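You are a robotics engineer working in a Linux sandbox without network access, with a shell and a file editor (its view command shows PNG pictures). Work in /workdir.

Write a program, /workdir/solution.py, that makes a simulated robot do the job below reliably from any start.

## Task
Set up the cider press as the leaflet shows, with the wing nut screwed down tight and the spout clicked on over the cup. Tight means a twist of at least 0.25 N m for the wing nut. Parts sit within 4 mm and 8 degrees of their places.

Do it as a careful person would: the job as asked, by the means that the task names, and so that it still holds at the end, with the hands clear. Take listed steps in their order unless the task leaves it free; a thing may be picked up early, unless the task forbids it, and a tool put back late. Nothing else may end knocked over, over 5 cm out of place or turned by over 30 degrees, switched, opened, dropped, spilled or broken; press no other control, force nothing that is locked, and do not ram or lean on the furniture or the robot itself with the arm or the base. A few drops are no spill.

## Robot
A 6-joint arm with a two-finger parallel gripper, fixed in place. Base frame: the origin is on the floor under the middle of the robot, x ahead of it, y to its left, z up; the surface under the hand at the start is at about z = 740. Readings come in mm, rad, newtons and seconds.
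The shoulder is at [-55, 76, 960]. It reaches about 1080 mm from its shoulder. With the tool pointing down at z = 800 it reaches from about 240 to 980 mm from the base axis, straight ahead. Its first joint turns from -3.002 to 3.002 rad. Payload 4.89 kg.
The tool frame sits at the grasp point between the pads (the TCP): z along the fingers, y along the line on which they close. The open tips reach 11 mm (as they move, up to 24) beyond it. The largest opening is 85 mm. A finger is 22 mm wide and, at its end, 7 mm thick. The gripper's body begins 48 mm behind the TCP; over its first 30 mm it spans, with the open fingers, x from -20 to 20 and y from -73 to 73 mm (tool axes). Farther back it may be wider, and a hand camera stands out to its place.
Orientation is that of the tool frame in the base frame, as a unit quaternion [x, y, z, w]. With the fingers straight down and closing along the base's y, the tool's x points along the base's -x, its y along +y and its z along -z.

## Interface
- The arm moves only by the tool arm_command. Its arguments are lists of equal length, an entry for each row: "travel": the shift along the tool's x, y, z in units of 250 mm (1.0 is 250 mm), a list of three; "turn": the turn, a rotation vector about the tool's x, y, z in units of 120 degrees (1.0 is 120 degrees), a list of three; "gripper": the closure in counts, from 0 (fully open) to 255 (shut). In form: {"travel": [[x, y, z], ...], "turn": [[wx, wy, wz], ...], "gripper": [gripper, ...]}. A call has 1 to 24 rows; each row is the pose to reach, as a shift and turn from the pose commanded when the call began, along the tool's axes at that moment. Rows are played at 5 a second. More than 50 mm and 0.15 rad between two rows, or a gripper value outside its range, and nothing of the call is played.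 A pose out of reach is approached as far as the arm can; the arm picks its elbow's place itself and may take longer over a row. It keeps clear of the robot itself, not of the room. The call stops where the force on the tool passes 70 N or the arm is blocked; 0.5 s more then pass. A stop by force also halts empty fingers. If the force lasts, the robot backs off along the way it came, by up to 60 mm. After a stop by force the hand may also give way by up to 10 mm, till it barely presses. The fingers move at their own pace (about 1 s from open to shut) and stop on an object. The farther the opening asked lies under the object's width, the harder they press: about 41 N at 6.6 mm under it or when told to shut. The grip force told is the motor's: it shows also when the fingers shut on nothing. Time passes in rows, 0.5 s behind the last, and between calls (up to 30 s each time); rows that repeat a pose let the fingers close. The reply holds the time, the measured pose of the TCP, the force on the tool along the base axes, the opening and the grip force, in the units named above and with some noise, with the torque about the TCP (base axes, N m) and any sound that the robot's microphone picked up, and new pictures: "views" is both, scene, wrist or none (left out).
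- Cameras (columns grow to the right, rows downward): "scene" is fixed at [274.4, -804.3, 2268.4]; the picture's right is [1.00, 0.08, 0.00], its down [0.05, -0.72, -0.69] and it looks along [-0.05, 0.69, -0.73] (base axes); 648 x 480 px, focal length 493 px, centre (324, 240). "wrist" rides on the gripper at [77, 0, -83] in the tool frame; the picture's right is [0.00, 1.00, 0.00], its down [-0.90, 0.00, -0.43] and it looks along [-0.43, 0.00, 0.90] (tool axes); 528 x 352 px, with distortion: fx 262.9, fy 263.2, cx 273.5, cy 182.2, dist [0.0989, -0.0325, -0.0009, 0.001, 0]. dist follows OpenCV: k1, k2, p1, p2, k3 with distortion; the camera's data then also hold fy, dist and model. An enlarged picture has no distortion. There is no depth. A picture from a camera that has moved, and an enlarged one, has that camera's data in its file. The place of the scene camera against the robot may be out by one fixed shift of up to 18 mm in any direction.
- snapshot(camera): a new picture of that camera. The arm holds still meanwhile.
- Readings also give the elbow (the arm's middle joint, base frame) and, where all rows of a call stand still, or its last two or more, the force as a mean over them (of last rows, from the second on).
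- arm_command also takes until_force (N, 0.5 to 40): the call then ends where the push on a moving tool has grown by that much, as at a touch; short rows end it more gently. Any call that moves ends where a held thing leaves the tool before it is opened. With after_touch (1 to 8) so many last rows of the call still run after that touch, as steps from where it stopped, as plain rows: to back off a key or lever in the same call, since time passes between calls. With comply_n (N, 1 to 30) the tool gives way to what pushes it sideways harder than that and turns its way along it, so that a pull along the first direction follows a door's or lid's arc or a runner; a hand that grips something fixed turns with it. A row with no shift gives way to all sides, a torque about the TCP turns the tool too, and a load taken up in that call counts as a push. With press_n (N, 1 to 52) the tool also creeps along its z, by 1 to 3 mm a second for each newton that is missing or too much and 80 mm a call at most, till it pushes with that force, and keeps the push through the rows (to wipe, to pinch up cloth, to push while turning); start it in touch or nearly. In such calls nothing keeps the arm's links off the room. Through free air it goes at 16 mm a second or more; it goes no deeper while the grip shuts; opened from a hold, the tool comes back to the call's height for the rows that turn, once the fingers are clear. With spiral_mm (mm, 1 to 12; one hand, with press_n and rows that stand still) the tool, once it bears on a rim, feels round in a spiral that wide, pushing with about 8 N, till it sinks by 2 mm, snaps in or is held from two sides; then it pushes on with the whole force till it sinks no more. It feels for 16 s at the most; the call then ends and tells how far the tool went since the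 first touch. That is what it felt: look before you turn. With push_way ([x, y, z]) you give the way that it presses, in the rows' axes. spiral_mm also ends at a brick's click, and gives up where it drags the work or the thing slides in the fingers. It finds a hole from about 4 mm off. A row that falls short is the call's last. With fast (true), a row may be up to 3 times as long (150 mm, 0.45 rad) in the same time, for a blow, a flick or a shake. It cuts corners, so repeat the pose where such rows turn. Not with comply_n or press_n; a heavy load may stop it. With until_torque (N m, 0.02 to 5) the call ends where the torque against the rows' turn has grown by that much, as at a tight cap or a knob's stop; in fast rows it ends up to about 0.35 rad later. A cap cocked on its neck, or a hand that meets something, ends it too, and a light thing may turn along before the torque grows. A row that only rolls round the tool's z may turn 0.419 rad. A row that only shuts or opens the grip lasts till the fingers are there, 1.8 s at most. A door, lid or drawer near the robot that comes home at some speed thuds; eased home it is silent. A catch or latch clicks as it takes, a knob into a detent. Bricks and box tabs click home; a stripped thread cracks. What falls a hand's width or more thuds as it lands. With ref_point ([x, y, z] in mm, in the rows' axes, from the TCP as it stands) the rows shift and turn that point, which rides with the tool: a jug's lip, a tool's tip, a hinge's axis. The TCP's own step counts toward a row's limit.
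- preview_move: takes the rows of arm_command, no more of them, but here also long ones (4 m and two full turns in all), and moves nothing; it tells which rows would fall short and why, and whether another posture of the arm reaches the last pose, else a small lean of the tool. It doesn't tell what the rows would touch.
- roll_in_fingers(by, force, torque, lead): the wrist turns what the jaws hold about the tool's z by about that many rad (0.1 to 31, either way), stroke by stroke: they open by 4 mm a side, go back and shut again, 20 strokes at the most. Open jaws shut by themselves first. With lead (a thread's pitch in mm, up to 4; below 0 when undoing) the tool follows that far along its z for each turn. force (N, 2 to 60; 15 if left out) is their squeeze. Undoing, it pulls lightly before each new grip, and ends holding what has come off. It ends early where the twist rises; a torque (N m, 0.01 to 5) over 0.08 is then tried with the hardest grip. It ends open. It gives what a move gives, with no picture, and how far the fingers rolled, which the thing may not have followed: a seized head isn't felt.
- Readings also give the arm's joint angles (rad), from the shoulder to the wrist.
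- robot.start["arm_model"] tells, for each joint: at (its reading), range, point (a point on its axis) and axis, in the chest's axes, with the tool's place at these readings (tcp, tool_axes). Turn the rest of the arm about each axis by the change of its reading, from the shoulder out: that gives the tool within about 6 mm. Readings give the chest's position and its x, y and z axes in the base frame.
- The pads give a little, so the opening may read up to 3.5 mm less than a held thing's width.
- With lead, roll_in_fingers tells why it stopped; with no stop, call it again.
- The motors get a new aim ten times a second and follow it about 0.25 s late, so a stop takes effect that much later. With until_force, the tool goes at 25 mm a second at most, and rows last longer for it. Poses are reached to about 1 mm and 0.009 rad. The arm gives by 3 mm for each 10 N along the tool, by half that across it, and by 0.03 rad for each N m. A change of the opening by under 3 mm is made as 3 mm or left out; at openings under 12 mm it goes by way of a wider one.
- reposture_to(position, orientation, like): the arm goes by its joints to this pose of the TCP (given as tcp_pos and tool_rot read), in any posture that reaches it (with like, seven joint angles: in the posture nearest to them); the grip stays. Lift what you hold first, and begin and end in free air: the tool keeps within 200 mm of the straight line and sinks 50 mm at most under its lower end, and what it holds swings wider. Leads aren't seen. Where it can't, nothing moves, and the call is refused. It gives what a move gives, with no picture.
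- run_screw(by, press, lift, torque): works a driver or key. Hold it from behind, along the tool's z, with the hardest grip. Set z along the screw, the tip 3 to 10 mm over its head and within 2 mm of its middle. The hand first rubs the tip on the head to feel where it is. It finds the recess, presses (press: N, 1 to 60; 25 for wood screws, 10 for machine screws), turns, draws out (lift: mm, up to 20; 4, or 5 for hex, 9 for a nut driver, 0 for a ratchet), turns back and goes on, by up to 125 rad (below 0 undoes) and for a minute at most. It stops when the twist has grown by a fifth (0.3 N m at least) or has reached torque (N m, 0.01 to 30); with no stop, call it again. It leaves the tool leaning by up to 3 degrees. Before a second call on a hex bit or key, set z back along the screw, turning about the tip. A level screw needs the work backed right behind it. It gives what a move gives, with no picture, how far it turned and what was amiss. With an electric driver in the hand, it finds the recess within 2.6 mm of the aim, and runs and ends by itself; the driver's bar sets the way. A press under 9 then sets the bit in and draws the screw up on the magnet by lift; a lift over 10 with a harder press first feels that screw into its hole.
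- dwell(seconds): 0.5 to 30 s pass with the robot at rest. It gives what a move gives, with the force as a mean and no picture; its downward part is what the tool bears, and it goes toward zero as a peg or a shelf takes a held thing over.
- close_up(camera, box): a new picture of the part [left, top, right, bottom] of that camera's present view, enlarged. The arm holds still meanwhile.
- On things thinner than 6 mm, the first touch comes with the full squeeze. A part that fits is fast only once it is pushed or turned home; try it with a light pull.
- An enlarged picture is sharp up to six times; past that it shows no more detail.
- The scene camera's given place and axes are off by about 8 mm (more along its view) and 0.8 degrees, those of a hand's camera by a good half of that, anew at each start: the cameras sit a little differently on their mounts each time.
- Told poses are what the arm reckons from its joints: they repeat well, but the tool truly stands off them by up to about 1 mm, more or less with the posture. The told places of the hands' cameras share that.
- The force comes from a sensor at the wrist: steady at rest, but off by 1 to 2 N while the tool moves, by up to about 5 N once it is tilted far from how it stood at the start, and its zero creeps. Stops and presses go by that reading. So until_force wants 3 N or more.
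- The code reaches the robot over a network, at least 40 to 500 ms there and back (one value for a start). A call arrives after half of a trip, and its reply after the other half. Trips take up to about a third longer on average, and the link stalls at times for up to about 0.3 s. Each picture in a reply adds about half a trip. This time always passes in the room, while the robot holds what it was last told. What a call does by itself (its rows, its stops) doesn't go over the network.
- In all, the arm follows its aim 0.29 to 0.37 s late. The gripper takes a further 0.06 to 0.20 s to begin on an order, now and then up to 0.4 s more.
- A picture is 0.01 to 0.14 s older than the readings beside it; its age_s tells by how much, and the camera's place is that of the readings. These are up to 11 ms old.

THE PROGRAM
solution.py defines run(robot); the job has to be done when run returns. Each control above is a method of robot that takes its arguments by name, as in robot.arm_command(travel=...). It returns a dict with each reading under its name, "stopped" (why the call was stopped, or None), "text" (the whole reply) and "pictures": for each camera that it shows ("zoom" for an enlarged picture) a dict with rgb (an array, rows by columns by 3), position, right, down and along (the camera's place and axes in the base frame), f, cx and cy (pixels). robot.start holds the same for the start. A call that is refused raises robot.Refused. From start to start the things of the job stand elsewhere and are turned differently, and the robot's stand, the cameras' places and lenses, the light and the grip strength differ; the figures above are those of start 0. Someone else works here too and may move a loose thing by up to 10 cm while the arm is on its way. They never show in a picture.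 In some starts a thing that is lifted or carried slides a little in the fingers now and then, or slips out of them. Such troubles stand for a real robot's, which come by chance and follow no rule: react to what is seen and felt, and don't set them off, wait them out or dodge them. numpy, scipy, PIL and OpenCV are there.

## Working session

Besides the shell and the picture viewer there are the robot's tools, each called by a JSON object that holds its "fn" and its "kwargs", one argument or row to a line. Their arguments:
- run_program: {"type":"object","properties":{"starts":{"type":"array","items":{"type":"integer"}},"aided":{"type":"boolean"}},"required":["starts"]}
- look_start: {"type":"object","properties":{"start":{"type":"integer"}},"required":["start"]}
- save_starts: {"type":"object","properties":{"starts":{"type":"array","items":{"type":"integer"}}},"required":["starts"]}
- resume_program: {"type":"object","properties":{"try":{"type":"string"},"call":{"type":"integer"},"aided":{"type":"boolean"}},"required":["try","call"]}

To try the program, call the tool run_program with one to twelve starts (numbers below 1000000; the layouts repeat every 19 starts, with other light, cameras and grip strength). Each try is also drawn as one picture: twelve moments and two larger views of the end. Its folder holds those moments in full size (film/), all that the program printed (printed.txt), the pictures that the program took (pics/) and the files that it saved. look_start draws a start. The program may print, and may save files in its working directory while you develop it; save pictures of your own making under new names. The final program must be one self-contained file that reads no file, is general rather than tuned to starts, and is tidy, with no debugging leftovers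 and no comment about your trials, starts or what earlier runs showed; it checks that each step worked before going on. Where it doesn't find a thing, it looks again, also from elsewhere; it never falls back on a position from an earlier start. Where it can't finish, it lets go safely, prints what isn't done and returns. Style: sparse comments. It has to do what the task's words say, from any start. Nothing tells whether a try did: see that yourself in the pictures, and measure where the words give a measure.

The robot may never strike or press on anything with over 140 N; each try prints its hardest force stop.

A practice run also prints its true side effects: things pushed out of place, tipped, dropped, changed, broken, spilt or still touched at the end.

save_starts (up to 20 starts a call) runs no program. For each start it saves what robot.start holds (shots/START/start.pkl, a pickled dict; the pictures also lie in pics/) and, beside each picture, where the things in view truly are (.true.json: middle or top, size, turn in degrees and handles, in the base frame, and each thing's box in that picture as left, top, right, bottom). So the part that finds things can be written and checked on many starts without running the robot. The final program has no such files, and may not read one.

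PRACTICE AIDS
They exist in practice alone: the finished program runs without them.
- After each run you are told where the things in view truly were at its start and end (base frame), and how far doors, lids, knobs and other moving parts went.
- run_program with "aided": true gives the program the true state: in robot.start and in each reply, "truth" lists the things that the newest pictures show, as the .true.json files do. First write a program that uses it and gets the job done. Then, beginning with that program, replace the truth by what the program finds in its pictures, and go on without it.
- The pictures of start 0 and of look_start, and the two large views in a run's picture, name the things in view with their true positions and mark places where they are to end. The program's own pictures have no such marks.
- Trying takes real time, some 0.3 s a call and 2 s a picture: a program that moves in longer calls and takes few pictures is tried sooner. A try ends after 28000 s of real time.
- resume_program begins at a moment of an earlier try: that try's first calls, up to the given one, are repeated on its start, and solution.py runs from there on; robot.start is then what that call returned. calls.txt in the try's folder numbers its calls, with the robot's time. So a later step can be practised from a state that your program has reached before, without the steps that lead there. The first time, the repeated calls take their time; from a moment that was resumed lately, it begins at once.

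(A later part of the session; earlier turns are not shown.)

```bash
cd /workdir; sed -n 1,450p src/f_job.py
```

```text
# ---------------------------------------------------------------- the job

class Thing:
    def __init__(self, kind, T, score=0.0):
        self.kind, self.T, self.score, self.shape = kind, T, score, SHAPES[kind]
        self.examined = False

    @property
    def middle(self):
        return put(self.T, self.shape.middle)

    @property
    def plain(self):
        """Whether the pictures leave no doubt that it is there."""
        return self.score > SURE + 0.05 * (self.kind not in ('basket', 'tray'))

    def cloud(self):
        return put(self.T, self.shape.cloud())


# A part to take, the tool's pose in its frame, the width held, the opening, and where the tool sets it aside.
Choice = collections.namedtuple('Choice', 'thing G width opening aside')
# The leaflet's steps: the part, its seat in the stand's frame, and the height at which it first meets something.
STEPS = [('drain plate', flat(0, 0, 67), POST_TOP), ('basket', flat(0, 0, 71), POST_TOP),
         ('half board', flat(0, 0, 130.8), 146), ('half board', flat(0, 0, 130.8, 180), 146),
         ('block', flat(24, 0, 150.8, 90), 158.8), ('block', flat(-24, 0, 150.8, 90), 158.8),
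         ('block', flat(0, 24, 164.8), 172.8), ('block', flat(0, -24, 164.8), 172.8),
         ('pressure plate', flat(0, 0, 186.8), POST_TOP), ('wing nut', flat(0, 0, 206.5), POST_TOP),
         ('cup', flat(0, RING_Y, 14.4), 17.3), ('spout', flat(0, -99, 64), 77.4)]
TABLE, TRAY_FLOOR, HIGH = 740.0, 6.0, POST_TOP + 25
AREA = np.array([(-530, -220, -1e3), (530, 230, 1e3)])
LOOSE = ('tray', 'basket', 'drain plate', 'half board', 'pressure plate', 'cup', 'block', 'wing nut', 'spout')
FAINT, SURE, GOOD = 0.34, 0.42, 0.58
PITCH = 1.75
SNUG, TWIST = 0.12, 0.45


def alike(kind, T):
    """The poses that a part can't be told from."""
    return [T @ flat(0, 0, 0, a) for a in range(0, 360, PERIOD[kind] or 15)]


def rests(kind):
    """The ways up in which a fallen part may lie, each with its lowest point at zero."""
    for tipped in range(0, 91 if kind == 'block' else 181, 18):
        n = max(1, round(PERIOD[kind] * np.sin(np.radians(tipped)) / 20))
        for spin in np.arange(n) * PERIOD[kind] / n:
            R = about(X, tipped) @ about(Z, spin)
            yield pose(-Z * (SHAPES[kind].v @ R[2]).min(), R)


class Job:
    def __init__(self, robot):
        self.arm = Arm(robot)
        self.stand, self.located = flat(0, 0, TABLE), False
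        self.press = SHAPES['stand']
        self.things, self.fitted, self.doubted, self.unsure, self.failed = [], [], [], [], []
        self.held, self.choice, self.widths, self.zero = None, None, None, 0.0

    @property
    def table(self):
        return self.stand[2, 3]

    @property
    def bench(self):
        """The frame of the working area: midway between the trays, turned like the stand."""
        trays = [t.T[:3, 3] for t in self.things if t.kind == 'tray']
        return pose(np.mean(trays, 0) if len(trays) == 2 else put(self.stand, [0, -44, 0]), self.stand[:3, :3])

    # ------------------------------------------------------------ moving

    def bulk(self, T):
        """Points that enclose the hand, the wrist and the held part at this pose."""
        points = [hand_corners(T, self.arm.width), *[self.arm.knuckles(T) + KNUCKLE * (way - Z) for way in (X, -X, Y, -Y)]]
        if self.held:
            points.append(put(T @ self.held.T, self.held.shape.v))
        return np.vstack(points)

    def raised(self, T, height):
        return self.arm.within_reach(moved(T, Z * max(0, (self.table + height - self.bulk(T)[:, 2]).max())))

    def over(self, T, hang=0.0):
        """The pose at the height for crossing the table. A part is carried low, except near the press,
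        which may have been shifted, and near what stands round the working area."""
        if not self.held:
            return self.raised(T, HIGH)
        low = 25 + max([46 + 40 * self.missing('basket')] + [t.cloud()[:, 2].max() - self.table for t in self.things])
        for _ in range(2):
            points = self.bulk(T)
            x, y, _ = put(inv(self.bench), points).T
            free = np.min([norm(points[:, :2] - self.stand[:2, 3]) - 150, x - AREA[0, 0], AREA[1, 0] - x, AREA[1, 1] - y], 0)
            T = self.raised(T, hang + np.clip(HIGH - 2.5 * free, low, HIGH))
        return T

    def cross(self, T, hang=0.0):
        """Up and across to over T, if need be by way of an upright hand. Returns whether it got there."""
        arm, T = self.arm, self.over(T, hang)
        step = 22 if self.held else 45
        for target in (T, None, T):
            level = about(unit(np.cross(Z, arm.aim[:3, 2])), 180 - lean(arm.aim)) @ arm.aim[:3, :3]
            start = self.over(arm.aim, hang)
            end = self.raised(pose(arm.aim[:3, 3], level), HIGH + hang) if target is None else target
            across = arm.between(start, end, 2.9 * step, turning=0.37)[:-1]
            if self.held:
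                across = [moved(U, Z * (min(start[2, 3], end[2, 3]) - U[2, 3])) for U in across]
            arm.go(self.raised(arm.aim, 70 if self.held else 90), start, *[self.over(U, hang) for U in across], end,
                   step=step, free=True)
            if norm(apart(T, arm.T) * [1, 1, 1, 50, 50, 50]) < 6:
                return True
            note('NOT THERE', arm.text[-300:])
        return False

    def travel(self, T):
        """Across to T and down to it by touch. Returns whether the way was free."""
        arm = self.arm
        d = apart(T, arm.aim)
        if (norm(d[:2]) > 12 or norm(d[3:]) > 0.15) and not self.cross(T):
            return False
        if norm(apart(T, arm.aim)[:3]) < 1 or arm.go(self.raised(T, 90), T, step=20, free=True, until_force=10):
            return True
        note('STOPPED', arm.text)
        arm.go(self.raised(arm.aim, 90), self.raised(arm.aim, HIGH), free=True)
        return False

    def vantage(self, point, distance, bearing, tilt=-12.0, below=-10.0):
        """Brings the camera to look at a point, leaning as much as the arm's reach calls for."""
        outward = np.cross(unit((point - self.arm.base) * [1, 1, 0]), Z)
        for extra, turned in itertools.product((0, 6, -6, 12, -12, 18, 24, 30, 36, 44), (0, 25, -25)):
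            T = self.arm.aimed(point, about(outward, extra) @ upright(bearing + turned, tilt), distance, below)
            if self.arm.spare(T) > 5 and abs(self.arm.roll(T)) < 2.8:
                self.travel(T)
                return
        self.travel(self.raised(self.arm.aimed(point, upright(0, 15), distance, below), HIGH))

    # ------------------------------------------------------------ seeing

    def in_the_way(self, but=()):
        """What may hide things from the camera."""
        shapes = [(fingers_shape(self.arm.width), self.arm.T), (self.press, self.stand)]
        shapes += [(t.shape, t.T) for t in self.things if t.kind != 'tray']
        if self.held:
            shapes.append((self.held.shape, self.arm.T @ self.held.T))
        return [(shape, T) for shape, T in shapes if not any(T is U or shape is U for U in but)]

    def look(self, points=None, margin=0.0):
        view = self.arm.look(points, margin)
        view.blockers = self.in_the_way([self.press] + [t.T for t in self.things])
        return view

    def others(self, but=None):
        shapes = [(self.press, self.stand)] + [(t.shape, t.T) for t in self.things if t.kind != 'tray']
        return [(shape, T) for shape, T in shapes if T is not but]

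    def spot_stand(self, view, guesses=()):
        """The stand's pose that a view bears out best, and how well."""
        guesses = [*guesses, *(T for T, _ in Plan(view, self.table, 4.0).candidates(self.press, 360, 2))]
        return max((fit(self.press, T, [view], (6, 6, 5, 0.6, 0.6, 1.8), count=600) for T in guesses), key=lambda f: f[1])

    def find_stand(self):
        """Looks where the stand was last seen, then along an arc in front of the robot."""
        arc = [about(Z, angle) @ [700, 0, self.table] for angle in (25, 5, 45, -20, 65, -45)]
        for point in [self.stand[:3, 3]] * self.located + arc:
            self.vantage(point, 560, heading(self.stand) + 90 if self.fitted else 20, below=-12)
            for guess, _ in Plan(self.look(), self.table, 4.0, point, 400).candidates(self.press, 360, 3):
                T, score = self.spot_stand(self.look(put(guess, self.press.v), 50))
                note('spot stand', T[:3, 3], heading(T), score)
                if score > SURE:
                    self.stand, self.located = flat(*T[:2, 3], self.table, heading(T)), True
                    return
        raise Trouble('the press stand was not found')

    def calibrate(self):
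        """Looks at the stand from all round, which tells how the camera sits on the hand."""
        stations = [(0, 0, 330), (180, 0, 330), (90, 25, 360), (45, -15, 380), (-90, -5, 260)]
        for _ in range(4):
            self.find_stand()
            views, alone = [], []
            for bearing, tilt, distance in stations:
                self.vantage(put(self.stand, [0, -15, 90]), distance, heading(self.stand) + bearing, tilt, -8)
                view = self.look(put(self.stand, self.press.v), 18)
                T, score = self.spot_stand(view, [self.stand])
                note('calibration view', score)
                if score < SURE or norm(apart(T, self.stand)[:2]) > 40:
                    break
                views.append((view, T))
                alone.append(score)
            else:
                T, mount, scores = fit_mount(self.press, self.stand, views, self.arm.mount)
                note('mount', mount[:3, 3], np.degrees(rotvec(mount[:3, :3])), T[:3, 3], heading(T), scores)
                if min(np.subtract(scores, alone)) > -0.09:
                    self.stand, self.arm.mount = T, mount
                    return
        raise Trouble('the camera could not be set against the stand')

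    def floor_at(self, point):
        on_tray = any(np.all(np.abs(put(inv(t.T), point)[:2]) < (138, 128)) for t in self.things if t.kind == 'tray')
        return self.table + TRAY_FLOOR * on_tray

    def on_table(self, point):
        """The nearest point over the part of the table that the job takes up."""
        return put(self.bench, np.clip(put(inv(self.bench), point), *AREA))

    def missing(self, kind):
        total = 2 if kind == 'tray' else sum(step[0] == kind for step in STEPS)
        known = self.things + self.fitted + [self.held] * bool(self.held)
        return total - sum(t.kind == kind for t in known)

    def taken(self, new):
        """Whether a find stands where something else is known to be."""
        if new.kind == 'tray':
            return any(t.kind == 'tray' and norm(t.middle - new.middle) < 240 for t in self.things)
        if sum(t.kind == new.kind and norm(t.middle - new.middle) < 8 for t in self.doubted) > 1:
            return True
        if norm(self.on_table(new.middle) - new.middle) > 15:
            return True
        outlines = [cv2.convexHull(put(T, shape.v)[:, :2].astype(np.float32)) for shape, T in self.others()]
        own = cv2.convexHull(put(new.T, new.shape.v)[:, :2].astype(np.float32))
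        return any(cv2.intersectConvexConvex(own, o)[0] > 0.3 * cv2.contourArea(own) for o in outlines)

    def detect(self, views):
        """Adds the missing things that these views show, the large ones first; better finds replace doubtful ones."""
        plans = {}
        for kind in LOOSE:
            found = [t for t in self.things if t.kind == kind and not t.plain and not t.examined]
            self.things = [t for t in self.things if t not in found]
            wanted, shape = self.missing(kind), SHAPES[kind]
            cell, z = (4.0, self.table) if kind == 'tray' else (1.5, self.table + TRAY_FLOOR / 2)
            for view in views if wanted > 0 else []:
                plan = plans.setdefault((id(view), cell), None) or Plan(view, z, cell, extent=380)
                plans[id(view), cell] = plan
                for T, merit in plan.candidates(shape, PERIOD[kind], wanted + 4):
                    new = Thing(kind, T)
                    if merit < 0.4 or self.taken(new) or any(norm(new.middle - t.middle) < 4 for t in found):
                        continue
                    if kind != 'tray':
                        T = moved(T, Z * (self.floor_at(new.middle) - z))
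                    doubt = (3, 3, 0 if kind == 'tray' else 1, 0, 0, 3 * bool(PERIOD[kind]))
                    new.T, new.score = fit(shape, T, views, doubt, blockers=self.others())
                    if kind == 'basket':
                        new.T = by_lugs([new.T], views, self.others())
                    found.append(new)
            for new in sorted(found, key=lambda t: -t.score):
                if new.score > SURE - 0.04 and self.missing(kind) > 0 and not self.taken(new):
                    note('found', kind, put(inv(self.stand), new.middle), new.score)
                    self.things.append(new)

    def survey(self, round_):
        """Looks over the table on both sides of the stand; each round from somewhere else."""
        bearing, x = [(90, 300), (45, 330), (135, 270), (90, 0), (90, 420), (-60, 300)][round_]
        views = []
        for side, y in ((-1, 80), (-1, -100), (1, -100), (1, 80))[:4 if x else 2]:
            self.vantage(put(self.bench, [side * x, y, 0]), 500, heading(self.stand) + bearing, -10, -6)
            views.append(self.look(put(self.bench, [[side * x + i * 215, y + k * 140, 10] for i in (-1, 1) for k in (-1, 1)])))
        self.detect(views)

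    def take_stock(self):
        for round_ in range(3):
            self.survey(round_)
            if all(t.plain for t in self.things) and not any(map(self.missing, LOOSE)):
                return

    def buried(self, thing):
        """Whether a find would lie inside the table or something else."""
        points = thing.cloud()[::7]
        inner = thing.middle + 0.85 * (points - thing.middle)
        under = points[:, 2] < self.floor_at(thing.middle) - 1
        for shape, T in self.others():
            if norm(put(T, shape.middle) - thing.middle) < shape.radius + thing.shape.radius:
                under |= shape.hides(put(inv(T), thing.middle + 3000 * Z), put(inv(T), inner), 3)
        return under.mean() > 0.35 or points[:, 2].min() < self.table - 5

    def relief(self, point):
        """Returns a function that tells how high the known things stand at places round a point."""
        def cells(points):
            return tuple(np.clip((points[:, :2] - point[:2]) / 5 + 70, 0, 139).astype(int).T)

        heights, points = np.full((140, 140), self.table), self.obstacles(None)
        points = points[points[:, 2] < point[2] + 35]
        np.maximum.at(heights, cells(points), points[:, 2])
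        return lambda points: heights[cells(points)]

    def sightings(self, kind, point, margin, hints=()):
        """Poses, any way up, in which a part may lie near a point, as seen from three sides; the best first."""
        x, views = put(inv(self.stand), point)[0], []
        for bearing, tilt in ((90, -12), (90, 15), (10 if x > 230 or -200 < x < 0 else 170, 15)):
            self.vantage(point, 400, heading(self.stand) + bearing, tilt)
            views.append(self.look([point], margin))
        keep(self, kind, point, margin, views)
        return self.sight(kind, point, margin, views, hints)

    def guesses(self, kind, point, margin, view):
        """Poses that one view suggests for a part near a point, each resting on what lies under it."""
        shape, relief, z = SHAPES[kind], self.relief(point), max(self.floor_at(point), point[2] - 15)
        known = [(self.press, self.stand)] + [(t.shape, t.T) for t in self.things]
        plan = Plan(view, z, max(1.2, margin / 75), point, 1.3 * margin, known)
        found = [Thing(kind, T, merit - put(rest, shape.middle)[2] / 300) for rest in rests(kind)
                 for T, merit in plan.candidates(shape, 360 if rest[2, 2] < 1 else PERIOD[kind], 4, rest)]
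        for guess in sorted(found, key=lambda t: -t.score):
            ray, risen = view.eye - guess.middle, 0.0
            for _ in range(2):
                points = guess.cloud()[::5]
                rise = max(np.percentile(relief(points) - points[:, 2], 88), self.floor_at(guess.middle) - points[:, 2].min())
                guess.T, risen = moved(guess.T, rise * ray / ray[2]), risen + rise
            if abs(risen) < 45 and not self.buried(guess):
                yield guess

    def sight(self, kind, point, margin, views, hints=()):
        shape, others, found = SHAPES[kind], self.others(), []
        for guess in [*hints, *itertools.islice(self.guesses(kind, point, margin, views[0]), 30)]:
            along = pose(guess.middle, turn(np.cross(Z, unit(views[0].eye - guess.middle))))
            T = fit(shape, guess.T, views, (1.5, 1.5, 10, 7, 7, 4), along, others)[0]
            thing = Thing(kind, *fit(shape, T, views, (1, 1, 2, 3, 3, 2), pose(put(T, shape.middle)), others))
            if not self.buried(thing) and norm(self.on_table(thing.middle) - thing.middle) < 15:
                found.append(thing)
        found.sort(key=lambda t: (0.3 - t.score) * sum(len(trace.points) for trace in traces_of(shape, t.T, views, others, 350)))
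        for thing in found[:1] if kind == 'basket' else []:
            thing.T = by_lugs([thing.T, thing.T @ pose(2 * shape.middle, about(X, 180))], views, others)
        note('sightings', kind, margin, *[(*put(inv(self.stand), t.middle).astype(int).tolist(), round(lean(t.T)), round(t.score, 2)) for t in found[:24:4]])
        return found

    def examine(self, kind, point, hints=()):
        """Looks closely at where a part seems to be. Returns whether it is there."""
        for thing in self.sightings(kind, point, SHAPES[kind].radius + 22, hints)[:1]:
            thing.examined = True
            note('EXAMINED', kind, put(inv(self.stand), thing.middle).round(), round(lean(thing.T)), thing.score)
            if thing.plain:
                self.things.append(thing)
                return True
            self.unsure.append(thing)
        return False

    def venture(self, kind, least):
        """Takes the best of the faint finds for the part; the grip will tell."""
        tried = [t.middle for t in self.doubted if t.examined]
        faint = [t for t in self.unsure if t.kind == kind and t.score > least and all(norm(t.middle - p) > 8 for p in tried)]
        self.things += sorted(faint, key=lambda t: -t.score)[:1]
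        note('VENTURE', len(faint))

    def hunt(self, kind, site):
        """Looks round a site for a part that has fallen or been moved. Returns whether it was found."""
        found = [t for t in self.sightings(kind, site, 150) if t.score > FAINT]
        places = found[:1] + [t for t in found if norm(t.middle - found[0].middle) > 30][:1]
        return any(self.examine(kind, p.middle, [t for t in found if norm(t.middle - p.middle) <= 30][:4]) for p in places)

    def sites(self, point):
        """Where something that was last seen at this point may have come down, the likeliest first."""
        top = max([70] + [put(t.T, t.shape.v)[:, 2].max() for t in self.fitted if t.kind != 'wing nut'])
        away = norm(point[:2] - self.stand[:2, 3])
        levels = sorted({top + 15, min(top, 150) + 15, 85}, reverse=True) * int(away < 150 and point[2] > self.table + 60)
        on_press = [put(self.stand, [0, 0, z]) for z in levels]
        below = [self.on_table(np.r_[point[:2], self.table + 15])]
        return on_press + below if away < 50 else below + on_press

    def searches(self, kind):
        """One search after another for a part whose place isn't known."""
        last = [t.middle for t in self.doubted if t.kind == kind][-1:]
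        grid = [put(self.bench, [x, y, 15]) for x in (-400, -150, 150, 400) for y in (-115, 115)]
        grid.sort(key=lambda p: norm(p - last[0]) if last else 0)
        sites = (self.sites(*last) if last else []) + grid
        for round_ in range(6):
            yield self.survey(round_)
            for site in (2 * sites)[4 * round_:4 * round_ + 4]:
                yield self.hunt(kind, site)
            yield self.venture(kind, max(FAINT, SURE - 0.02 * (round_ + 1)))

    def refit(self, thing, views, doubt=3.0):
        """Fits a loose thing anew: lying flat, or else propped on something. Returns how well it is borne out."""
        yaw = doubt * bool(PERIOD[thing.kind])
        others = self.others(thing.T)
        level = flat(*thing.T[:2, 3], self.floor_at(thing.middle), heading(thing.T))
        T, score = fit(thing.shape, level, views, (doubt, doubt, 0.6, 0.2, 0.2, yaw), blockers=others)
        loose = (1.5, 1.5, 1.5, 2.5, 2.5, 2.5) if thing.examined else (doubt, doubt, 2.5, 6, 6, yaw)
        U, propped = fit(thing.shape, thing.T, views, loose, pose(thing.middle), others)
        note('refit', thing.kind, score, propped, lean(U), U[2, 3] - level[2, 3], T[:3, 3] - thing.T[:3, 3])
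        lies_flat = lean(thing.T) < 12 and thing.T[2, 3] - level[2, 3] < 7 and score > propped - 0.05
        thing.T, thing.score = (T, score) if lies_flat else (U, propped)
        if thing.kind == 'basket':
            thing.T = by_lugs([thing.T], views, others)
        return thing.score

    def measure_stand(self):
        """Finds the stand anew after it has moved."""
        for _ in range(3):
            self.find_stand()
            views = []
            for bearing, tilt in ((90, 10), (0, 0), (180, 0)):
                self.vantage(put(self.stand, [0, -15, 90]), 370, heading(self.stand) + bearing, tilt, -12)
                views.append(self.look(put(self.stand, self.press.v), 14))
            T, score = fit(self.press, self.stand, views, (3, 3, 0.5, 0, 0, 1), count=900)
            note('measured stand', T[:3, 3] - self.stand[:3, 3], heading(T), score)
            if score > SURE:
                self.stand = flat(*T[:2, 3], self.table, heading(T))
                return
        raise Trouble('the press stand could not be measured')

    def check_stand(self, view):
        """The stand's pose as this view bears it out, or None if it has moved."""
        T, score = fit(self.press, self.stand, [view], (1.5, 1.5, 0.8, 0.15, 0.15, 0.6), count=1400)
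        d = apart(T, self.stand)
        note('stand', d[:3], np.degrees(d[5]), score)
        if score > SURE and norm(d[:2]) < 2.5:
            seen = nudged(self.stand, 0.6 * d)
            self.stand = nudged(self.stand, 0.25 * d * [1, 1, 0, 0, 0, 1])
            return seen

    # ------------------------------------------------------------ taking

    def press_cloud(self):
        return np.vstack([SHAPES['stand'].cloud()] + [t.cloud() for t in self.fitted])

    def obstacles(self, but):
        return np.vstack([put(self.stand, self.press_cloud())] + [t.cloud() for t in self.things if t is not but])

    def room(self, T, widths, points, up=Z):
        """The least clearance on the way down to a pose."""
        corners = np.vstack([hand_corners(T, w) for w in widths])
        least = min(corners[:, 2].min() - self.table, put(inv(self.bench), corners)[:, 0].min() - AREA[0, 0] + 22)
        for knuckle in self.arm.knuckles(T):
            least = min(least, norm(points[::5] - knuckle).min() - KNUCKLE, knuckle[2] - self.table - KNUCKLE - 20)
        points = points[norm(points[:, :2] - T[:2, 3]) < 230]
        for k, shift in enumerate((0 * up, 12 * up, 30 * up, 60 * up, 120 * up, 120 * up + 60 * Z)):
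            for width in widths[:1] if k else widths:
                if least > 0:
                    least = min(least, clearance(moved(T, shift), width, points))
        return least

    def ease(self, T, shift):
        """A cost for how near a pose is to the arm's limits, to what stands round the table, and to grips that failed."""
        spare = min(self.arm.spare(T), self.arm.spare(moved(T, shift)))
        if spare < 0 or -T[2, 2] < STEEPEST:
            return np.inf
        x, y, _ = put(inv(self.bench), self.arm.knuckles(T)).T
        beyond = np.hypot(np.maximum(0, AREA[0, 0] + KNUCKLE - x), np.maximum(0, y - AREA[1, 1])).max()
        failures = sum(norm(apart(T, F) * [1, 1, 1, 40, 40, 40]) < 20 for F in self.failed)
        return max(0, 1 - spare / 25) + 4 * max(0, abs(self.arm.roll(T)) - 2.4) + (beyond / 30) ** 2 + 2 * failures

    def seating(self, kind, seat, entry, G, widths):
        """The best way round to seat a part that is held so: its cost and the seat."""
        points, options = put(self.stand, self.press_cloud()), []
        for U in alike('cup' if kind == 'wing nut' else kind, seat):
            T = self.stand @ U @ G
            backward = (self.stand[:3, :3].T @ -T[:3, 2])[1]
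            camera = (self.stand[:3, :3].T @ T[:3, 0])[1]
            options.append((self.ease(T, (entry - seat[2, 3] + 20) * Z) + 2 * max(0, backward) + 0.2 * camera
                            + (kind == 'wing nut') * abs(self.arm.roll(T) + 1.7), U))
        best = (np.inf, seat)
        for cost, U in sorted(options, key=lambda o: o[0]):
            if cost < best[0]:
```

```bash
cd /workdir; sed -n 451,862p src/f_job.py
```

```text
                cost += 3 * max(0, 0.8 - self.room(self.stand @ U @ G, widths, points))
                best = min(best, (cost, U), key=lambda b: b[0])
        return best

    def plan(self, things, seat, entry):
        """The best part to take and the grip for it. One that can't go straight to its seat is set aside first."""
        kind, best = things[0].kind, (np.inf, None)
        for cost, G, width, opening in sorted(grips(kind), key=lambda g: g[0]):
            if cost > best[0]:
                break
            cost += self.seating(kind, seat, entry, G, (opening, width))[0]
            for thing in things if cost < best[0] else []:
                points = self.obstacles(thing)
                for U in alike(kind, thing.T):
                    T = U @ G
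                    total = cost + self.ease(T, 45 * way_up(T)) + 0.1 * norm(rotvec(T[:3, :3] @ self.arm.T[:3, :3].T))
                    for wide in (min(85, opening + 6), opening):
                        if total < best[0]:
                            room = self.room(T, (wide, width), points, way_up(T))
                            tight = 0.3 * (wide == opening) + max(0, 1 - room / 5) + 50 * (room < 0.5) - min(0, room)
                            if total + tight < best[0]:
                                best = (total + tight, Choice(thing, inv(thing.T) @ T, width, wide, None))
        note('plan', kind, best[0])
        return best[1] if best[0] < 12 else self.plan_aside(things[0]) or best[1]

    def free_spots(self, thing):
        """The roomiest places on the trays."""
        spots = [put(t.T, [x, y, TRAY_FLOOR]) for t in self.things if t.kind == 'tray' for x in (-60, 0, 60) for y in (-55, 0, 55)]
        spots = spots or [np.r_[thing.middle[:2], self.floor_at(thing.middle)]]
        points = np.vstack([put(T, shape.v) for shape, T in self.others(thing.T)])
        room = [min(150, norm((points - p)[:, :2]).min()) - norm(p - thing.middle) / 50 for p in spots]
        return [spots[i] for i in np.argsort(room)[::-1][:3]]

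    def landing(self, thing, U, widths):
        """Where to set a thing aside with the tool at U over a floor at zero: the cost and the tool's pose."""
        points = self.obstacles(thing)
        ends = [flat(*spot, angle) @ U for spot in self.free_spots(thing) for angle in range(0, 360, 30)]
        ends = sorted(((self.ease(T, 60 * Z), T) for T in ends), key=lambda e: e[0])
        return next((e for e in ends if self.room(e[1], widths, points, way_up(e[1])) > 1), (np.inf, None))

    def plan_aside(self, thing):
        """A grip with which a fallen part can be set down on a free spot, as nearly upright as may be."""
        points, options, best = self.obstacles(thing), [], (np.inf, None)
        for cost, G, width in loose_grips(thing.kind, -thing.T[2, :3]):
            T, opening = thing.T @ G, min(85, width + 12)
            if -T[2, 2] > STEEPEST and hand_corners(T, opening)[:, 2].min() > self.floor_at(thing.middle):
                righting, U = set_down_lean(thing.shape, G, opening)
                options.append((cost + righting + np.radians(180 - lean(T)) ** 2 + self.ease(T, 45 * way_up(T)), G, width, opening, U))
        for cost, G, width, opening, U in sorted(options, key=lambda o: o[0]):
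            if cost >= best[0]:
                break
            T = thing.T @ G
            room = self.room(T, (opening, width), points, way_up(T))
            cost += max(0, 1 - room / 4)
            sliding = [moved(G, thing.T[:3, :3].T @ way_up(T) * s) for s in (0, 10, 25)]
            if cost >= best[0] or room < 0.7 or clearance(G, width + 3, thing.shape.cloud()) < 0.3 or min(
                    clearance(S, opening, thing.shape.cloud()) for S in sliding) < 1:
                continue
            ease, end = self.landing(thing, U, (opening, width))
            if cost + ease < best[0]:
                best = (cost + ease, Choice(thing, G, width, opening, end))
        note('PLAN ASIDE', thing.kind, best[0], len(options), best[1] and (best[1].width, round(lean(best[1].aside @ inv(best[1].G)))))
        return best[1]

    def close_look(self, thing, views):
        """Looks at a thing and its neighbours from where the hand is; forgets what isn't as it was."""
        views.append(self.look(put(thing.T, thing.shape.v), 45 if not views else 12))
        if len(views) == 1:
            for t in [t for t in self.things if t is not thing and t.kind != 'tray']:
                if Trace(views[0], t.shape, t.T, self.others(t.T)).shown > 0.7 and self.refit(t, views) < FAINT:
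                    self.forget(t)
        least = min(SURE, 0.85 * thing.score) if thing.examined else SURE if thing.kind == 'basket' else GOOD
        if self.refit(thing, views[-1:]) > least and (len(views) == 1 or self.refit(thing, views, 1.0) > min(least, SURE)):
            return True
        self.second_look(thing)
        return False

    def second_look(self, thing):
        self.forget(thing)
        if not self.examine(thing.kind, thing.middle, [thing]):
            self.hunt(thing.kind, thing.middle)

    def forget(self, thing):
        self.things = [t for t in self.things if t is not thing]
        self.doubted.append(thing)

    def reach_down(self, T, up):
        """Brings the open fingers down round a part. Returns whether they got there."""
        arm = self.arm
        if arm.go(moved(T, 8 * up), step=8, until_force=6) and arm.go(T, step=2, until_force=5):
            return True
        note('touch on the way down', arm.T[:3, 3] - T[:3, 3], arm.force)
        near = arm.T[2, 3] - T[2, 3] < 3
        arm.go(moved(arm.aim, up))
        return near

    def pick(self, things, seat, entry):
        """One try at lifting one of these parts. Returns the choice if it is in the hand."""
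        arm, views = self.arm, []
        for looking in (True, False):
            choice = self.plan(things, seat, entry)
            if not choice:
                if things[0].examined and things[0].plain:
                    raise Trouble(f'there is no way to grip the {things[0].kind}')
                return self.forget(things[0]) if things[0].examined else self.second_look(things[0])
            things, T = [choice.thing], choice.thing.T @ choice.G
            up = way_up(T)
            there = self.travel(arm.within_reach(moved(T, 120 * up)))
            there = there and (looking or arm.go(moved(T, 45 * up), step=20, free=True, until_force=8))
            if not there:
                self.failed.append(T)
                arm.lift(40)
                self.measure_stand()
            if not there or not self.close_look(choice.thing, views):
                return None
        planned, T = T, choice.thing.T @ choice.G
        if norm(apart(T, planned)[:3]) > 8:
            return None
        arm.jaws(choice.opening)
        arm.go(moved(T, 45 * up))
        if not (self.reach_down(T, up) and arm.grasp(choice.width, 0 if choice.aside is None else 12)):
            note('MISSED', arm.width, arm.squeeze, arm.force, arm.T[:3, 3] - T[:3, 3])
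            arm.jaws(choice.opening)
            arm.go(moved(T, 45 * up), step=15)
            self.failed.append(T)
            return self.second_look(choice.thing)
        note('gripped', arm.width, arm.squeeze, arm.force, arm.T[:3, 3] - T[:3, 3])
        self.things.remove(choice.thing)
        self.unsure, self.failed = [], []
        self.held, self.choice = Thing(choice.thing.kind, inv(choice.G)), choice
        self.widths = (grips(self.held.kind)[0][3] if choice.aside is None else choice.opening, choice.width)
        arm.lift(40, step=10)
        note('lifted', arm.width, arm.squeeze, arm.force, arm.moment)
        return choice

    def set_aside(self, T, hang=0.0, force=4):
        """Puts the held part down by touch and sees how it has come to lie."""
        arm, held = self.arm, self.held
        self.cross(T, hang)
        free = arm.force[2]
        arm.go(arm.within_reach(moved(T, (hang + 20) * Z)), step=20, free=True, until_force=8)
        if arm.force[2] - free < 5:
            arm.go(moved(T, -15 * Z), step=2, until_force=force)
        middle = put(arm.T @ held.T, held.shape.middle)
        arm.jaws(max(self.widths[0], arm.width + 8))
        self.held = None
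        arm.go(moved(arm.aim, 60 * way_up(arm.aim)), step=10, free=True)
        arm.jaws(85)
        self.second_look(Thing(held.kind, flat(*middle[:2], self.floor_at(middle) + 15) @ pose(-held.shape.middle)))

    def put_back(self):
        """Lays down a part that has turned in the fingers. It may hang low; the tray turns it back."""
        thing, hang = self.choice.thing, 2 * self.held.shape.radius
        T, self.held.T = thing.T @ self.choice.G, inv(self.choice.G)
        end = self.landing(thing, moved(T, -np.r_[T[:2, 3], self.floor_at(thing.middle)]), self.widths)[1]
        T = T if end is None else end
        self.set_aside(T, hang, 9)

    def take(self, kind, seat, entry):
        searches, tries = self.searches(kind), 0
        while tries < 12:
            self.arm.jaws(85)
            things = [t for t in self.things if t.kind == kind]
            if not things:
                if next(searches, 'none left') == 'none left':
                    raise Trouble(f'the {kind} was not found')
                continue
            tries += 1
            choice = self.pick([t for t in things if t.examined] or things, seat, entry)
            if choice and choice.aside is None:
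                return
            if choice:
                self.set_aside(choice.aside)
                searches = self.searches(kind)
        raise Trouble(f'the {kind} could not be taken')

    # ------------------------------------------------------------ seating

    def check_held(self):
        """Measures how the part sits in the fingers. Returns whether that is still much as it was taken."""
        held, T = self.held, self.arm.T
        view = self.look(put(T @ held.T, held.shape.v), 10)
        view.blockers = view.blockers[:1]
        pads = T @ pose(Z * (tip_reach(self.arm.width) - 6))
        fits = [fit(held.shape, T @ held.T, [view], doubt, pads, count=600)
                for doubt in ((1.2, 0.8, 1.2, 2, 2, 2), (4, 0.8, 4, 1.5, 9, 1.5), (3, 1, 3, 6, 6, 6))]
        U, score = max(zip(fits, (0.03, 0.01, 0)), key=lambda f: f[0][1] + f[1])[0]
        note('held', (inv(T) @ U)[:3, 3] - held.T[:3, 3], np.degrees(rotvec((inv(T) @ U)[:3, :3] @ held.T[:3, :3].T)), [f[1] for f in fits])
        held.T = inv(T) @ U
        slid = apart(U @ self.choice.G @ inv(T) @ pads, pads)
        return score > 0.68 * self.choice.thing.score and norm(slid[:3]) < 8 and norm(slid[3:]) < np.radians(12)

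    def line_up(self, seat, entry):
        """Brings the held part over its seat. Returns the tool's pose that puts it there."""
        arm, held = self.arm, self.held
        hover = (entry - seat[2, 3] + 14) * Z
        for _ in range(3):
            for _ in range(4 * self.travel(moved(self.stand @ seat @ inv(held.T), hover))):
                if not self.check_held():
                    note('ASKEW', held.kind)
                    self.put_back()
                    raise Askew
                S = self.check_stand(self.look(put(self.stand, self.press.v), 10))
                if S is None:
                    break
                T = S @ seat @ inv(held.T)
                off = apart(moved(S @ seat, hover), arm.T @ held.T)
                note('off', off[:3], np.degrees(off[3:]))
                arm.go(moved(T, hover))
                if norm(off[:2]) < 1.5 and norm(off[3:]) < 0.04:
                    return T
            self.measure_stand()
        raise Trouble(f'the {held.kind} could not be lined up with the press')

    def lower(self, T, depth, enough=2.5):
        """Lowers the hand by touch, giving way where the part rubs; depth is how far above T the part first
        meets something. Returns whether it came within enough of T."""
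        arm, free = self.arm, self.arm.force
        legs = [(depth + 3, 5, 5), (max(depth - 8, 3), 1.5, 5), (4, 5, 7), (-3, 1, 5)]
        for _ in range(4):
            for height, step, force in legs:
                if arm.aim[2, 3] - T[2, 3] > height + 0.5:
                    done = arm.go(moved(T, height * Z), step=step, until_force=force)
                    note('lower', height, arm.T[:3, 3] - T[:3, 3], arm.force - free, bool(arm.stopped))
                    if not done or arm.force[2] - free[2] > 3:
                        break
            if arm.T[2, 3] - T[2, 3] < enough:
                return True
            arm.nudge(-Z * max(0, 6 - arm.force[2] + free[2]) / 3)
            aside = (arm.force - free) * [1, 1, 0]
            note('aside', arm.T[:3, 3] - T[:3, 3], arm.force - free)
            if norm(aside) < 1.5:
                break
            T = moved(T, 0.8 * unit(aside))
            arm.go(moved(T, (arm.T[2, 3] - T[2, 3] + 1.5) * Z), step=3)
        return arm.T[2, 3] - T[2, 3] < enough

    def set_down(self, seat, entry, enough=2.5):
        """Lowers the held part onto its seat, feeling round it if need be. Returns the tool's pose for that seat."""
        arm = self.arm
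        for k in range(10):
            aside = about(Z, 100 * k) @ X * (1.3 + 0.1 * k) * (k > 1)
            T = moved(self.line_up(seat, entry), aside)
            self.zero = arm.moment[2]
            if self.lower(T, entry - seat[2, 3], enough):
                return T
            arm.go(moved(arm.aim, (T[2, 3] + entry - seat[2, 3] + 14 - arm.aim[2, 3]) * Z), step=8)
        raise Trouble(f'the {self.held.kind} would not go into its place')

    def let_go(self, lift):
        arm = self.arm
        arm.jaws(max(arm.width, self.widths[0]))
        self.held = None
        arm.lift(15, step=4)
        arm.lift(lift, step=25)

    def in_place(self, kind, seat):
        """Whether the part is seen in its seat."""
        shape = SHAPES[kind]
        self.arm.jaws(85)
        for bearing in (None, 90, 20, 160):
            if bearing is not None:
                self.vantage(put(self.stand @ seat, shape.middle), 280, heading(self.stand) + bearing, 0, -12)
            view = self.look(put(self.stand @ seat, shape.v), 30)
            whole = Shape(*self.press.solids, *[placed(solid, seat) for solid in shape.solids])
            S = fit(whole, self.stand, [view], (1, 1, 0.8, 0.15, 0.15, 0.5), count=1400)[0]
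            T, score = fit(shape, S @ seat, [view], (1.5, 1.5, 1.5, 2, 2, 2 * bool(PERIOD[kind])), blockers=[(self.press, S)])
            d = apart(T, S @ seat)
            note('seated', kind, d[:3], np.degrees(d[3:]), score)
            if score > min(SURE, 0.8 * self.choice.thing.score) and norm(d[:3]) < 3 and norm(d[3:]) < np.radians(4.5):
                self.fitted.append(Thing(kind, seat))
                self.press = whole
                return True
        return False

    # ------------------------------------------------------------ the nut and the spout

    def stroke(self, axis, gap, twist):
        """Turns the gripped nut by up to half a turn; gap is its height over the plate. Returns the twist reached."""
        arm, start, done = self.arm, self.arm.aim, 0.0
        push = 1.2 * (gap > 9)

        def turned(angle):
            return axis @ flat(0, 0, -PITCH * angle / 360 - push * min(1, angle / 20), -angle) @ inv(axis) @ start

        most = 0
        while most < 180 and arm.spare(turned(most + 4)) > 0 and arm.roll(turned(most + 4)) > arm.roll(turned(most)):
            most += 4
        snug = twist >= SNUG
        while done < most - 1 and twist < TWIST:
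            running = not snug and gap - PITCH * (done + 90) / 360 > 1.2
            span = min(most - done, 90 if running else 4 if snug else 16)
            rows = [turned(a) for a in np.linspace(done, done + span, int(span / 7) + 2)[1:]]
            arm.play(rows + rows[-1:], **({'until_torque': 0.25} if running else {}))
            done = 90 + wrap(heading(start) - heading(arm.aim) - 90)
            twist = SNUG if arm.stopped else arm.moment[2] - self.zero
            snug = twist >= SNUG or (snug and done < 12)
            note('twist', done, twist, arm.T[:3, 3] - arm.aim[:3, 3], arm.force, arm.moment, arm.width, bool(arm.stopped))
        return twist

    def screw(self, T):
        """Screws the nut down from the post's end, taking a new grip for each half turn."""
        arm, shape, seated, twist = self.arm, self.held.shape, (T @ self.held.T)[2, 3], 0.0
        N, (_, G, width, _) = arm.aim @ self.held.T, grips('wing nut')[0]
        for _ in range(26):
            spins = range(0, 180, 15)
            if arm.holds:
                with contextlib.suppress(Slip):
                    twist, spins = self.stroke(flat(*N[:3, 3]), N[2, 3] - seated, twist), [0]
            N, clear = arm.T @ self.held.T, 30 * Z * (len(spins) > 1)
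            arm.jaws(85)
            self.held, self.zero = None, arm.moment[2]
            arm.go(moved(arm.aim, clear))
            view = self.look(put(N, shape.v), 10)
            N, score = max((fit(shape, N @ flat(0, 0, 0, a), [view], (1, 1, 1, 0.5, 0.5, 4), count=600) for a in spins),
                           key=lambda f: f[1])
            note('nut' if len(spins) == 1 else 'NUT LOOSE', N[:3, 3] - [*self.stand[:2, 3], seated], lean(N), score)
            if score < SURE or (twist >= TWIST and N[2, 3] - seated > 3):
                break
            if twist >= TWIST:
                return heading(inv(self.stand) @ N)
            N = min(alike('wing nut', flat(*N[:3, 3], heading(N))), key=lambda U: abs(arm.roll(U @ G) + 1.35))
            arm.go(moved(N @ G, clear), N @ G)
            self.zero = (self.zero + arm.moment[2]) / 2
            self.held = Thing('wing nut', inv(G))
            arm.grasp(width)
            note('regrip', arm.width, arm.force, arm.T[:3, 3] - arm.aim[:3, 3])
        raise Trouble('the wing nut could not be screwed down tight')

    def click_on(self, seat, entry):
        """Sets the spout on its ledge, slides it back against the pan and pushes till it snaps in."""
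        arm = self.arm
        for _ in range(4):
            self.set_down(moved(seat, -3.5 * Y), entry)
            back = self.stand[:3, 1]
            arm.nudge(0.3 * Z)
            free = arm.force
            for _ in range(8):
                arm.nudge(back)
                note('back', arm.force - free)
                if (free - arm.force) @ back > 2.5:
                    arm.nudge(-1.2 * back)
                    break
            rest, fast = arm.aim, False
            while not fast and arm.force[2] - free[2] < 30 and rest[2, 3] - arm.aim[2, 3] < 16:
                arm.nudge(-Z)
                fast = 'snap' in arm.text or 'click' in arm.text
                note('push', arm.T[:3, 3] - rest[:3, 3], arm.force - free, fast)
            arm.go(moved(arm.aim, Z * (arm.force[2] - free[2]) / 2.6), step=3)
            if fast or not arm.go(moved(arm.aim, 12 * Z), step=1, until_force=4):
                return
        raise Trouble('the spout would not click on')

    # ------------------------------------------------------------ the steps

    def place(self, seat, entry):
        kind = self.held.kind
        if kind == 'wing nut':
            return flat(*seat[:3, 3], self.screw(self.set_down(seat, entry, enough=entry - seat[2, 3] - 3.5)))
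        (self.click_on if kind == 'spout' else self.set_down)(seat, entry)
        return seat

    def step(self, kind, seat, entry):
        for _ in range(12):
            try:
                self.take(kind, seat, entry)
                seat = self.seating(kind, seat, entry, inv(self.held.T), self.widths)[1]
                seat = self.place(seat, entry)
                last = self.stand @ seat
            except Askew:
                continue
            except Slip:
                last = self.arm.T @ self.held.T
                note('SLIP' if self.arm.stopped else 'slip', kind, put(inv(self.stand) @ last, self.held.shape.middle).round())
            at_seat = norm((last - self.stand @ seat)[:2, 3]) < 30
            self.let_go(max(50, POST_TOP - seat[2, 3]) if at_seat else 20)
            if at_seat and self.in_place(kind, seat):
                return
            save(self, 'slip%d' % STATE['calls'])
            self.arm.jaws(85)
            self.doubted.append(Thing(kind, last))
            any(self.hunt(kind, site) for site in self.sites(self.doubted[-1].middle))
        raise Trouble(f'the {kind} is not in its place')

    def withdraw(self):
        """Puts back what is still in the hand, unless it is fast, and leaves the hand clear."""
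        arm = self.arm
        with contextlib.suppress(Slip):
            if arm.holds and arm.go(moved(arm.aim, 15 * Z), step=2, until_force=6):
                self.travel(moved(self.choice.thing.T @ self.choice.G, 20 * Z))
                arm.go(moved(arm.aim, -250 * Z), step=4, until_force=5)
        if self.held:
            self.let_go(20)
        arm.go(self.raised(arm.aim, 90), self.raised(arm.aim, POST_TOP + 80), free=True)


def run(robot):
    job = Job(robot)
    try:
        job.calibrate()
        job.take_stock()
        for step in STEPS:
            job.step(*step)
            save(job, 's%d' % len(job.fitted))
        print('The cider press is set up.')
    except Exception as trouble:
        note('TRACE', traceback.format_exc())
        print(f'Stopped: {trouble}. Not done:', ', '.join(kind for kind, *_ in STEPS[len(job.fitted):]))
    try:
        job.withdraw()
    except robot.Refused as trouble:
        print(f'The hand is not clear: {trouble}')
```

```bash
cd /workdir; cat dev/hooks.py dev/offline.py dev/driver.py dev/driver_drops.py dev/build.py; cat /tmp/res.py 2>/dev/null
```

```text
import glob,json,pickle,time,os,traceback
for f in sorted(glob.glob('/workdir/src/*.py')): exec(compile(open(f).read(),f,'exec'))
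np.set_printoptions(precision=2,suppress=True,linewidth=200)
STATE={'calls':0,'pic':0,'clock':0}
def note(*a):
    l=['[%d p%d]'%(STATE['calls'],STATE['pic']),*[round(float(x),2) if isinstance(x,(float,np.floating)) else (np.array(x) if isinstance(x,list) else x) for x in a]]
    with open('notes.txt','a') as o: print(*l,file=o)
    if a[0].isupper() and a[0]!='CHECKPOINT': print(*[str(x)[:60] for x in l],flush=True)
class Spy:
    def __init__(s,r): s.r=r; s.start=r.start; s.Refused=r.Refused
    def __getattr__(s,n):
        f=getattr(s.r,n)
        def g(**k):
            STATE['calls']+=1; rep=f(**k)
            if n=='close_up': STATE['pic']+=1
            if 'truth' in rep and rep['truth']: STATE['truth']=rep['truth']
            with open('log.txt','a') as o: o.write('[%d] %s %s\n   %s\n'%(STATE['calls'],n,{a:b for a,b in k.items() if a not in('travel','turn','gripper')},rep['text'].replace('\n',' | ')[:700]))
            return rep
        return g
_fit=fit
def fit(shape,belief,views,doubt,axes=None,blockers=(),count=350):
    T,sc=_fit(shape,belief,views,doubt,axes,blockers,count)
    v=views[-1]
    if not hasattr(v,'dbg'): v.dbg=STATE['pic']; v.items={}
    if sc>0.3 or len(v.items)==0: v.items[(id(shape),tuple(np.round(belief[:2,3]/15)))]=(shape,T,blockers)
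    STATE['last']=v
    if STATE.get('drawn') is not None and STATE['drawn'] is not v: flush()
    STATE['drawn']=v
    return T,sc
def flush():
    v=STATE.get('drawn')
    if v is None: return
    im=(255*(v.rgb/255.)**0.8).astype(np.uint8)[...,::-1].copy()
    for sh,T,bl in v.items.values():
        t=Trace(v,sh,T,bl,count=600)
        for p in v.pixel(put(T,t.points)): cv2.circle(im,tuple(np.round(p*8).astype(int)),4,(0,255,0),-1,cv2.LINE_AA,3)
    cv2.imwrite('fit_%03d.jpg'%v.dbg,im)
def save(job,name):
    r=job.arm.robot; job.arm.robot=None
    pickle.dump((dict(job.arm.__dict__),job.stand,[(t.kind,t.T,t.score) for t in job.things],[(t.kind,t.T) for t in job.fitted],job.held and (job.held.kind,job.held.T),getattr(job,'widths',None)),open(name+'.pkl','wb')); job.arm.robot=r
    note('CHECKPOINT',name)
def load(robot,path):
    a,stand,things,fitted,held,widths=pickle.load(open(path,'rb'))
    job=Job.__new__(Job); job.arm=Arm.__new__(Arm); job.arm.__dict__.update(a); job.arm.robot=robot
    job.stand=stand; job.things=[Thing(*t) for t in things]; job.fitted=[Thing(*t) for t in fitted]; job.held=held and Thing(*held); job.doubted=[]; job.unsure=[]; job.failed=[]; job.located=True; job.choice=None; job.arm.__dict__.setdefault('holds',None); job.zero=0; job.arm.holds=a.get('holds'); job.widths=widths
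    job.press=Shape(*SHAPES['stand'].solids,*[placed(s,t.T) for t in job.fitted for s in t.shape.solids])
    job.arm.read(robot.dwell(seconds=0.5))
    return job

def keep(job,kind,point,margin,views):
    pickle.dump((kind,point,margin,[(v.rgb,v.T,v.f,v.c) for v in views],job.stand,[(t.kind,t.T) for t in job.things],[(t.kind,t.T) for t in job.fitted],job.arm.T),open('sight_%03d.pkl'%STATE['pic'],'wb'))
_examine=Job.examine
def examine(self,kind,point,*more):
    seen=[]; old=self.sight
    def sight(*a):
        f=old(*a); seen.append((a[3],f)); return f
    self.sight=sight
    try: r=_examine(self,kind,point,*more)
    finally: del self.sight
    views,found=seen[0]; ims=[]
    for v in views:
        im=(255*(v.rgb/255.)**0.8).astype(np.uint8)[...,::-1].copy()
        for t in found[:1]:
            for p in v.pixel(put(t.T,Trace(v,t.shape,t.T,self.others(t.T),count=600).points)): cv2.circle(im,tuple(np.round(p*8).astype(int)),4,(0,255,0) if r else (0,0,255),-1,cv2.LINE_AA,3)
            cv2.putText(im,'%d %s %.2f lean %d'%(STATE['pic'],kind,t.score,lean(t.T)),(5,25),0,0.8,(0,255,255),2)
        ims.append(im)
    cv2.imwrite('exam_%03d.jpg'%STATE['pic'],np.hstack(ims))
    return r
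Job.examine=examine
import os; os.makedirs('/tmp/off',exist_ok=True); os.chdir('/tmp/off')
exec(open('/workdir/dev/hooks.py').read())
fit=_fit
def note(*a): print('   ',*[round(float(x),2) if isinstance(x,(float,np.floating)) else x for x in a])
class FakeRobot:
    def __init__(s,n): s.start=pickle.load(open(f'/workdir/shots/{n%19}/start.pkl','rb'))
def scene(path):
    kind,point,margin,vs,stand,things,fitted,armT=pickle.load(open(path,'rb'))
    job=Job(FakeRobot(int(path.split('_start')[1].split('/')[0]))); job.stand=stand
    job.things=[Thing(*t) for t in things]; job.fitted=[Thing(*t) for t in fitted]; job.arm.T=job.arm.aim=armT
    job.press=Shape(*SHAPES['stand'].solids,*[placed(s,t.T) for t in job.fitted for s in t.shape.solids])
    views=[View(dict(position=T[:3,3],right=T[:3,0],down=T[:3,1],along=T[:3,2],f=f[0],fy=f[1],cx=c[0]+.5,cy=c[1]+.5,rgb=rgb)) for rgb,T,f,c in vs]
    return job,kind,point,margin,views
exec(open('/workdir/dev/hooks.py').read())
_run=run
def run(robot):
    try: _run(Spy(robot))
    finally: flush()
exec(open('/workdir/dev/hooks.py').read())
exec(open('/workdir/dev/drops.py').read())
inject('P',11,0.3)
_run=run
def run(robot):
    try: _run(Spy(robot))
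    finally: flush()
import glob,re,sys,ast
s=''.join(open(f).read() for f in sorted(glob.glob('/workdir/src/*.py')))
lines=s.split('\n'); drop=set()
for n in ast.walk(ast.parse(s)):
    if isinstance(n,ast.Expr) and isinstance(n.value,ast.Call) and getattr(n.value.func,'id','') in('note','save','keep'):
        drop|=set(range(n.lineno-1,n.end_lineno))
s='\n'.join(l for i,l in enumerate(lines) if i not in drop)
s=re.sub(r'\n{4,}','\n\n\n',s)
ast.parse(s)
open(sys.argv[1] if len(sys.argv)>1 else '/workdir/solution.py','w').write(s)
exec(open('/workdir/dev/hooks.py').read())
def run(robot):
    job=load(Spy(robot),'/workdir/runs/034_start79/s10.pkl')
    try:
        for step in STEPS[10:]: job.step(*step)
        print('done'); job.withdraw()
    finally: flush()
```

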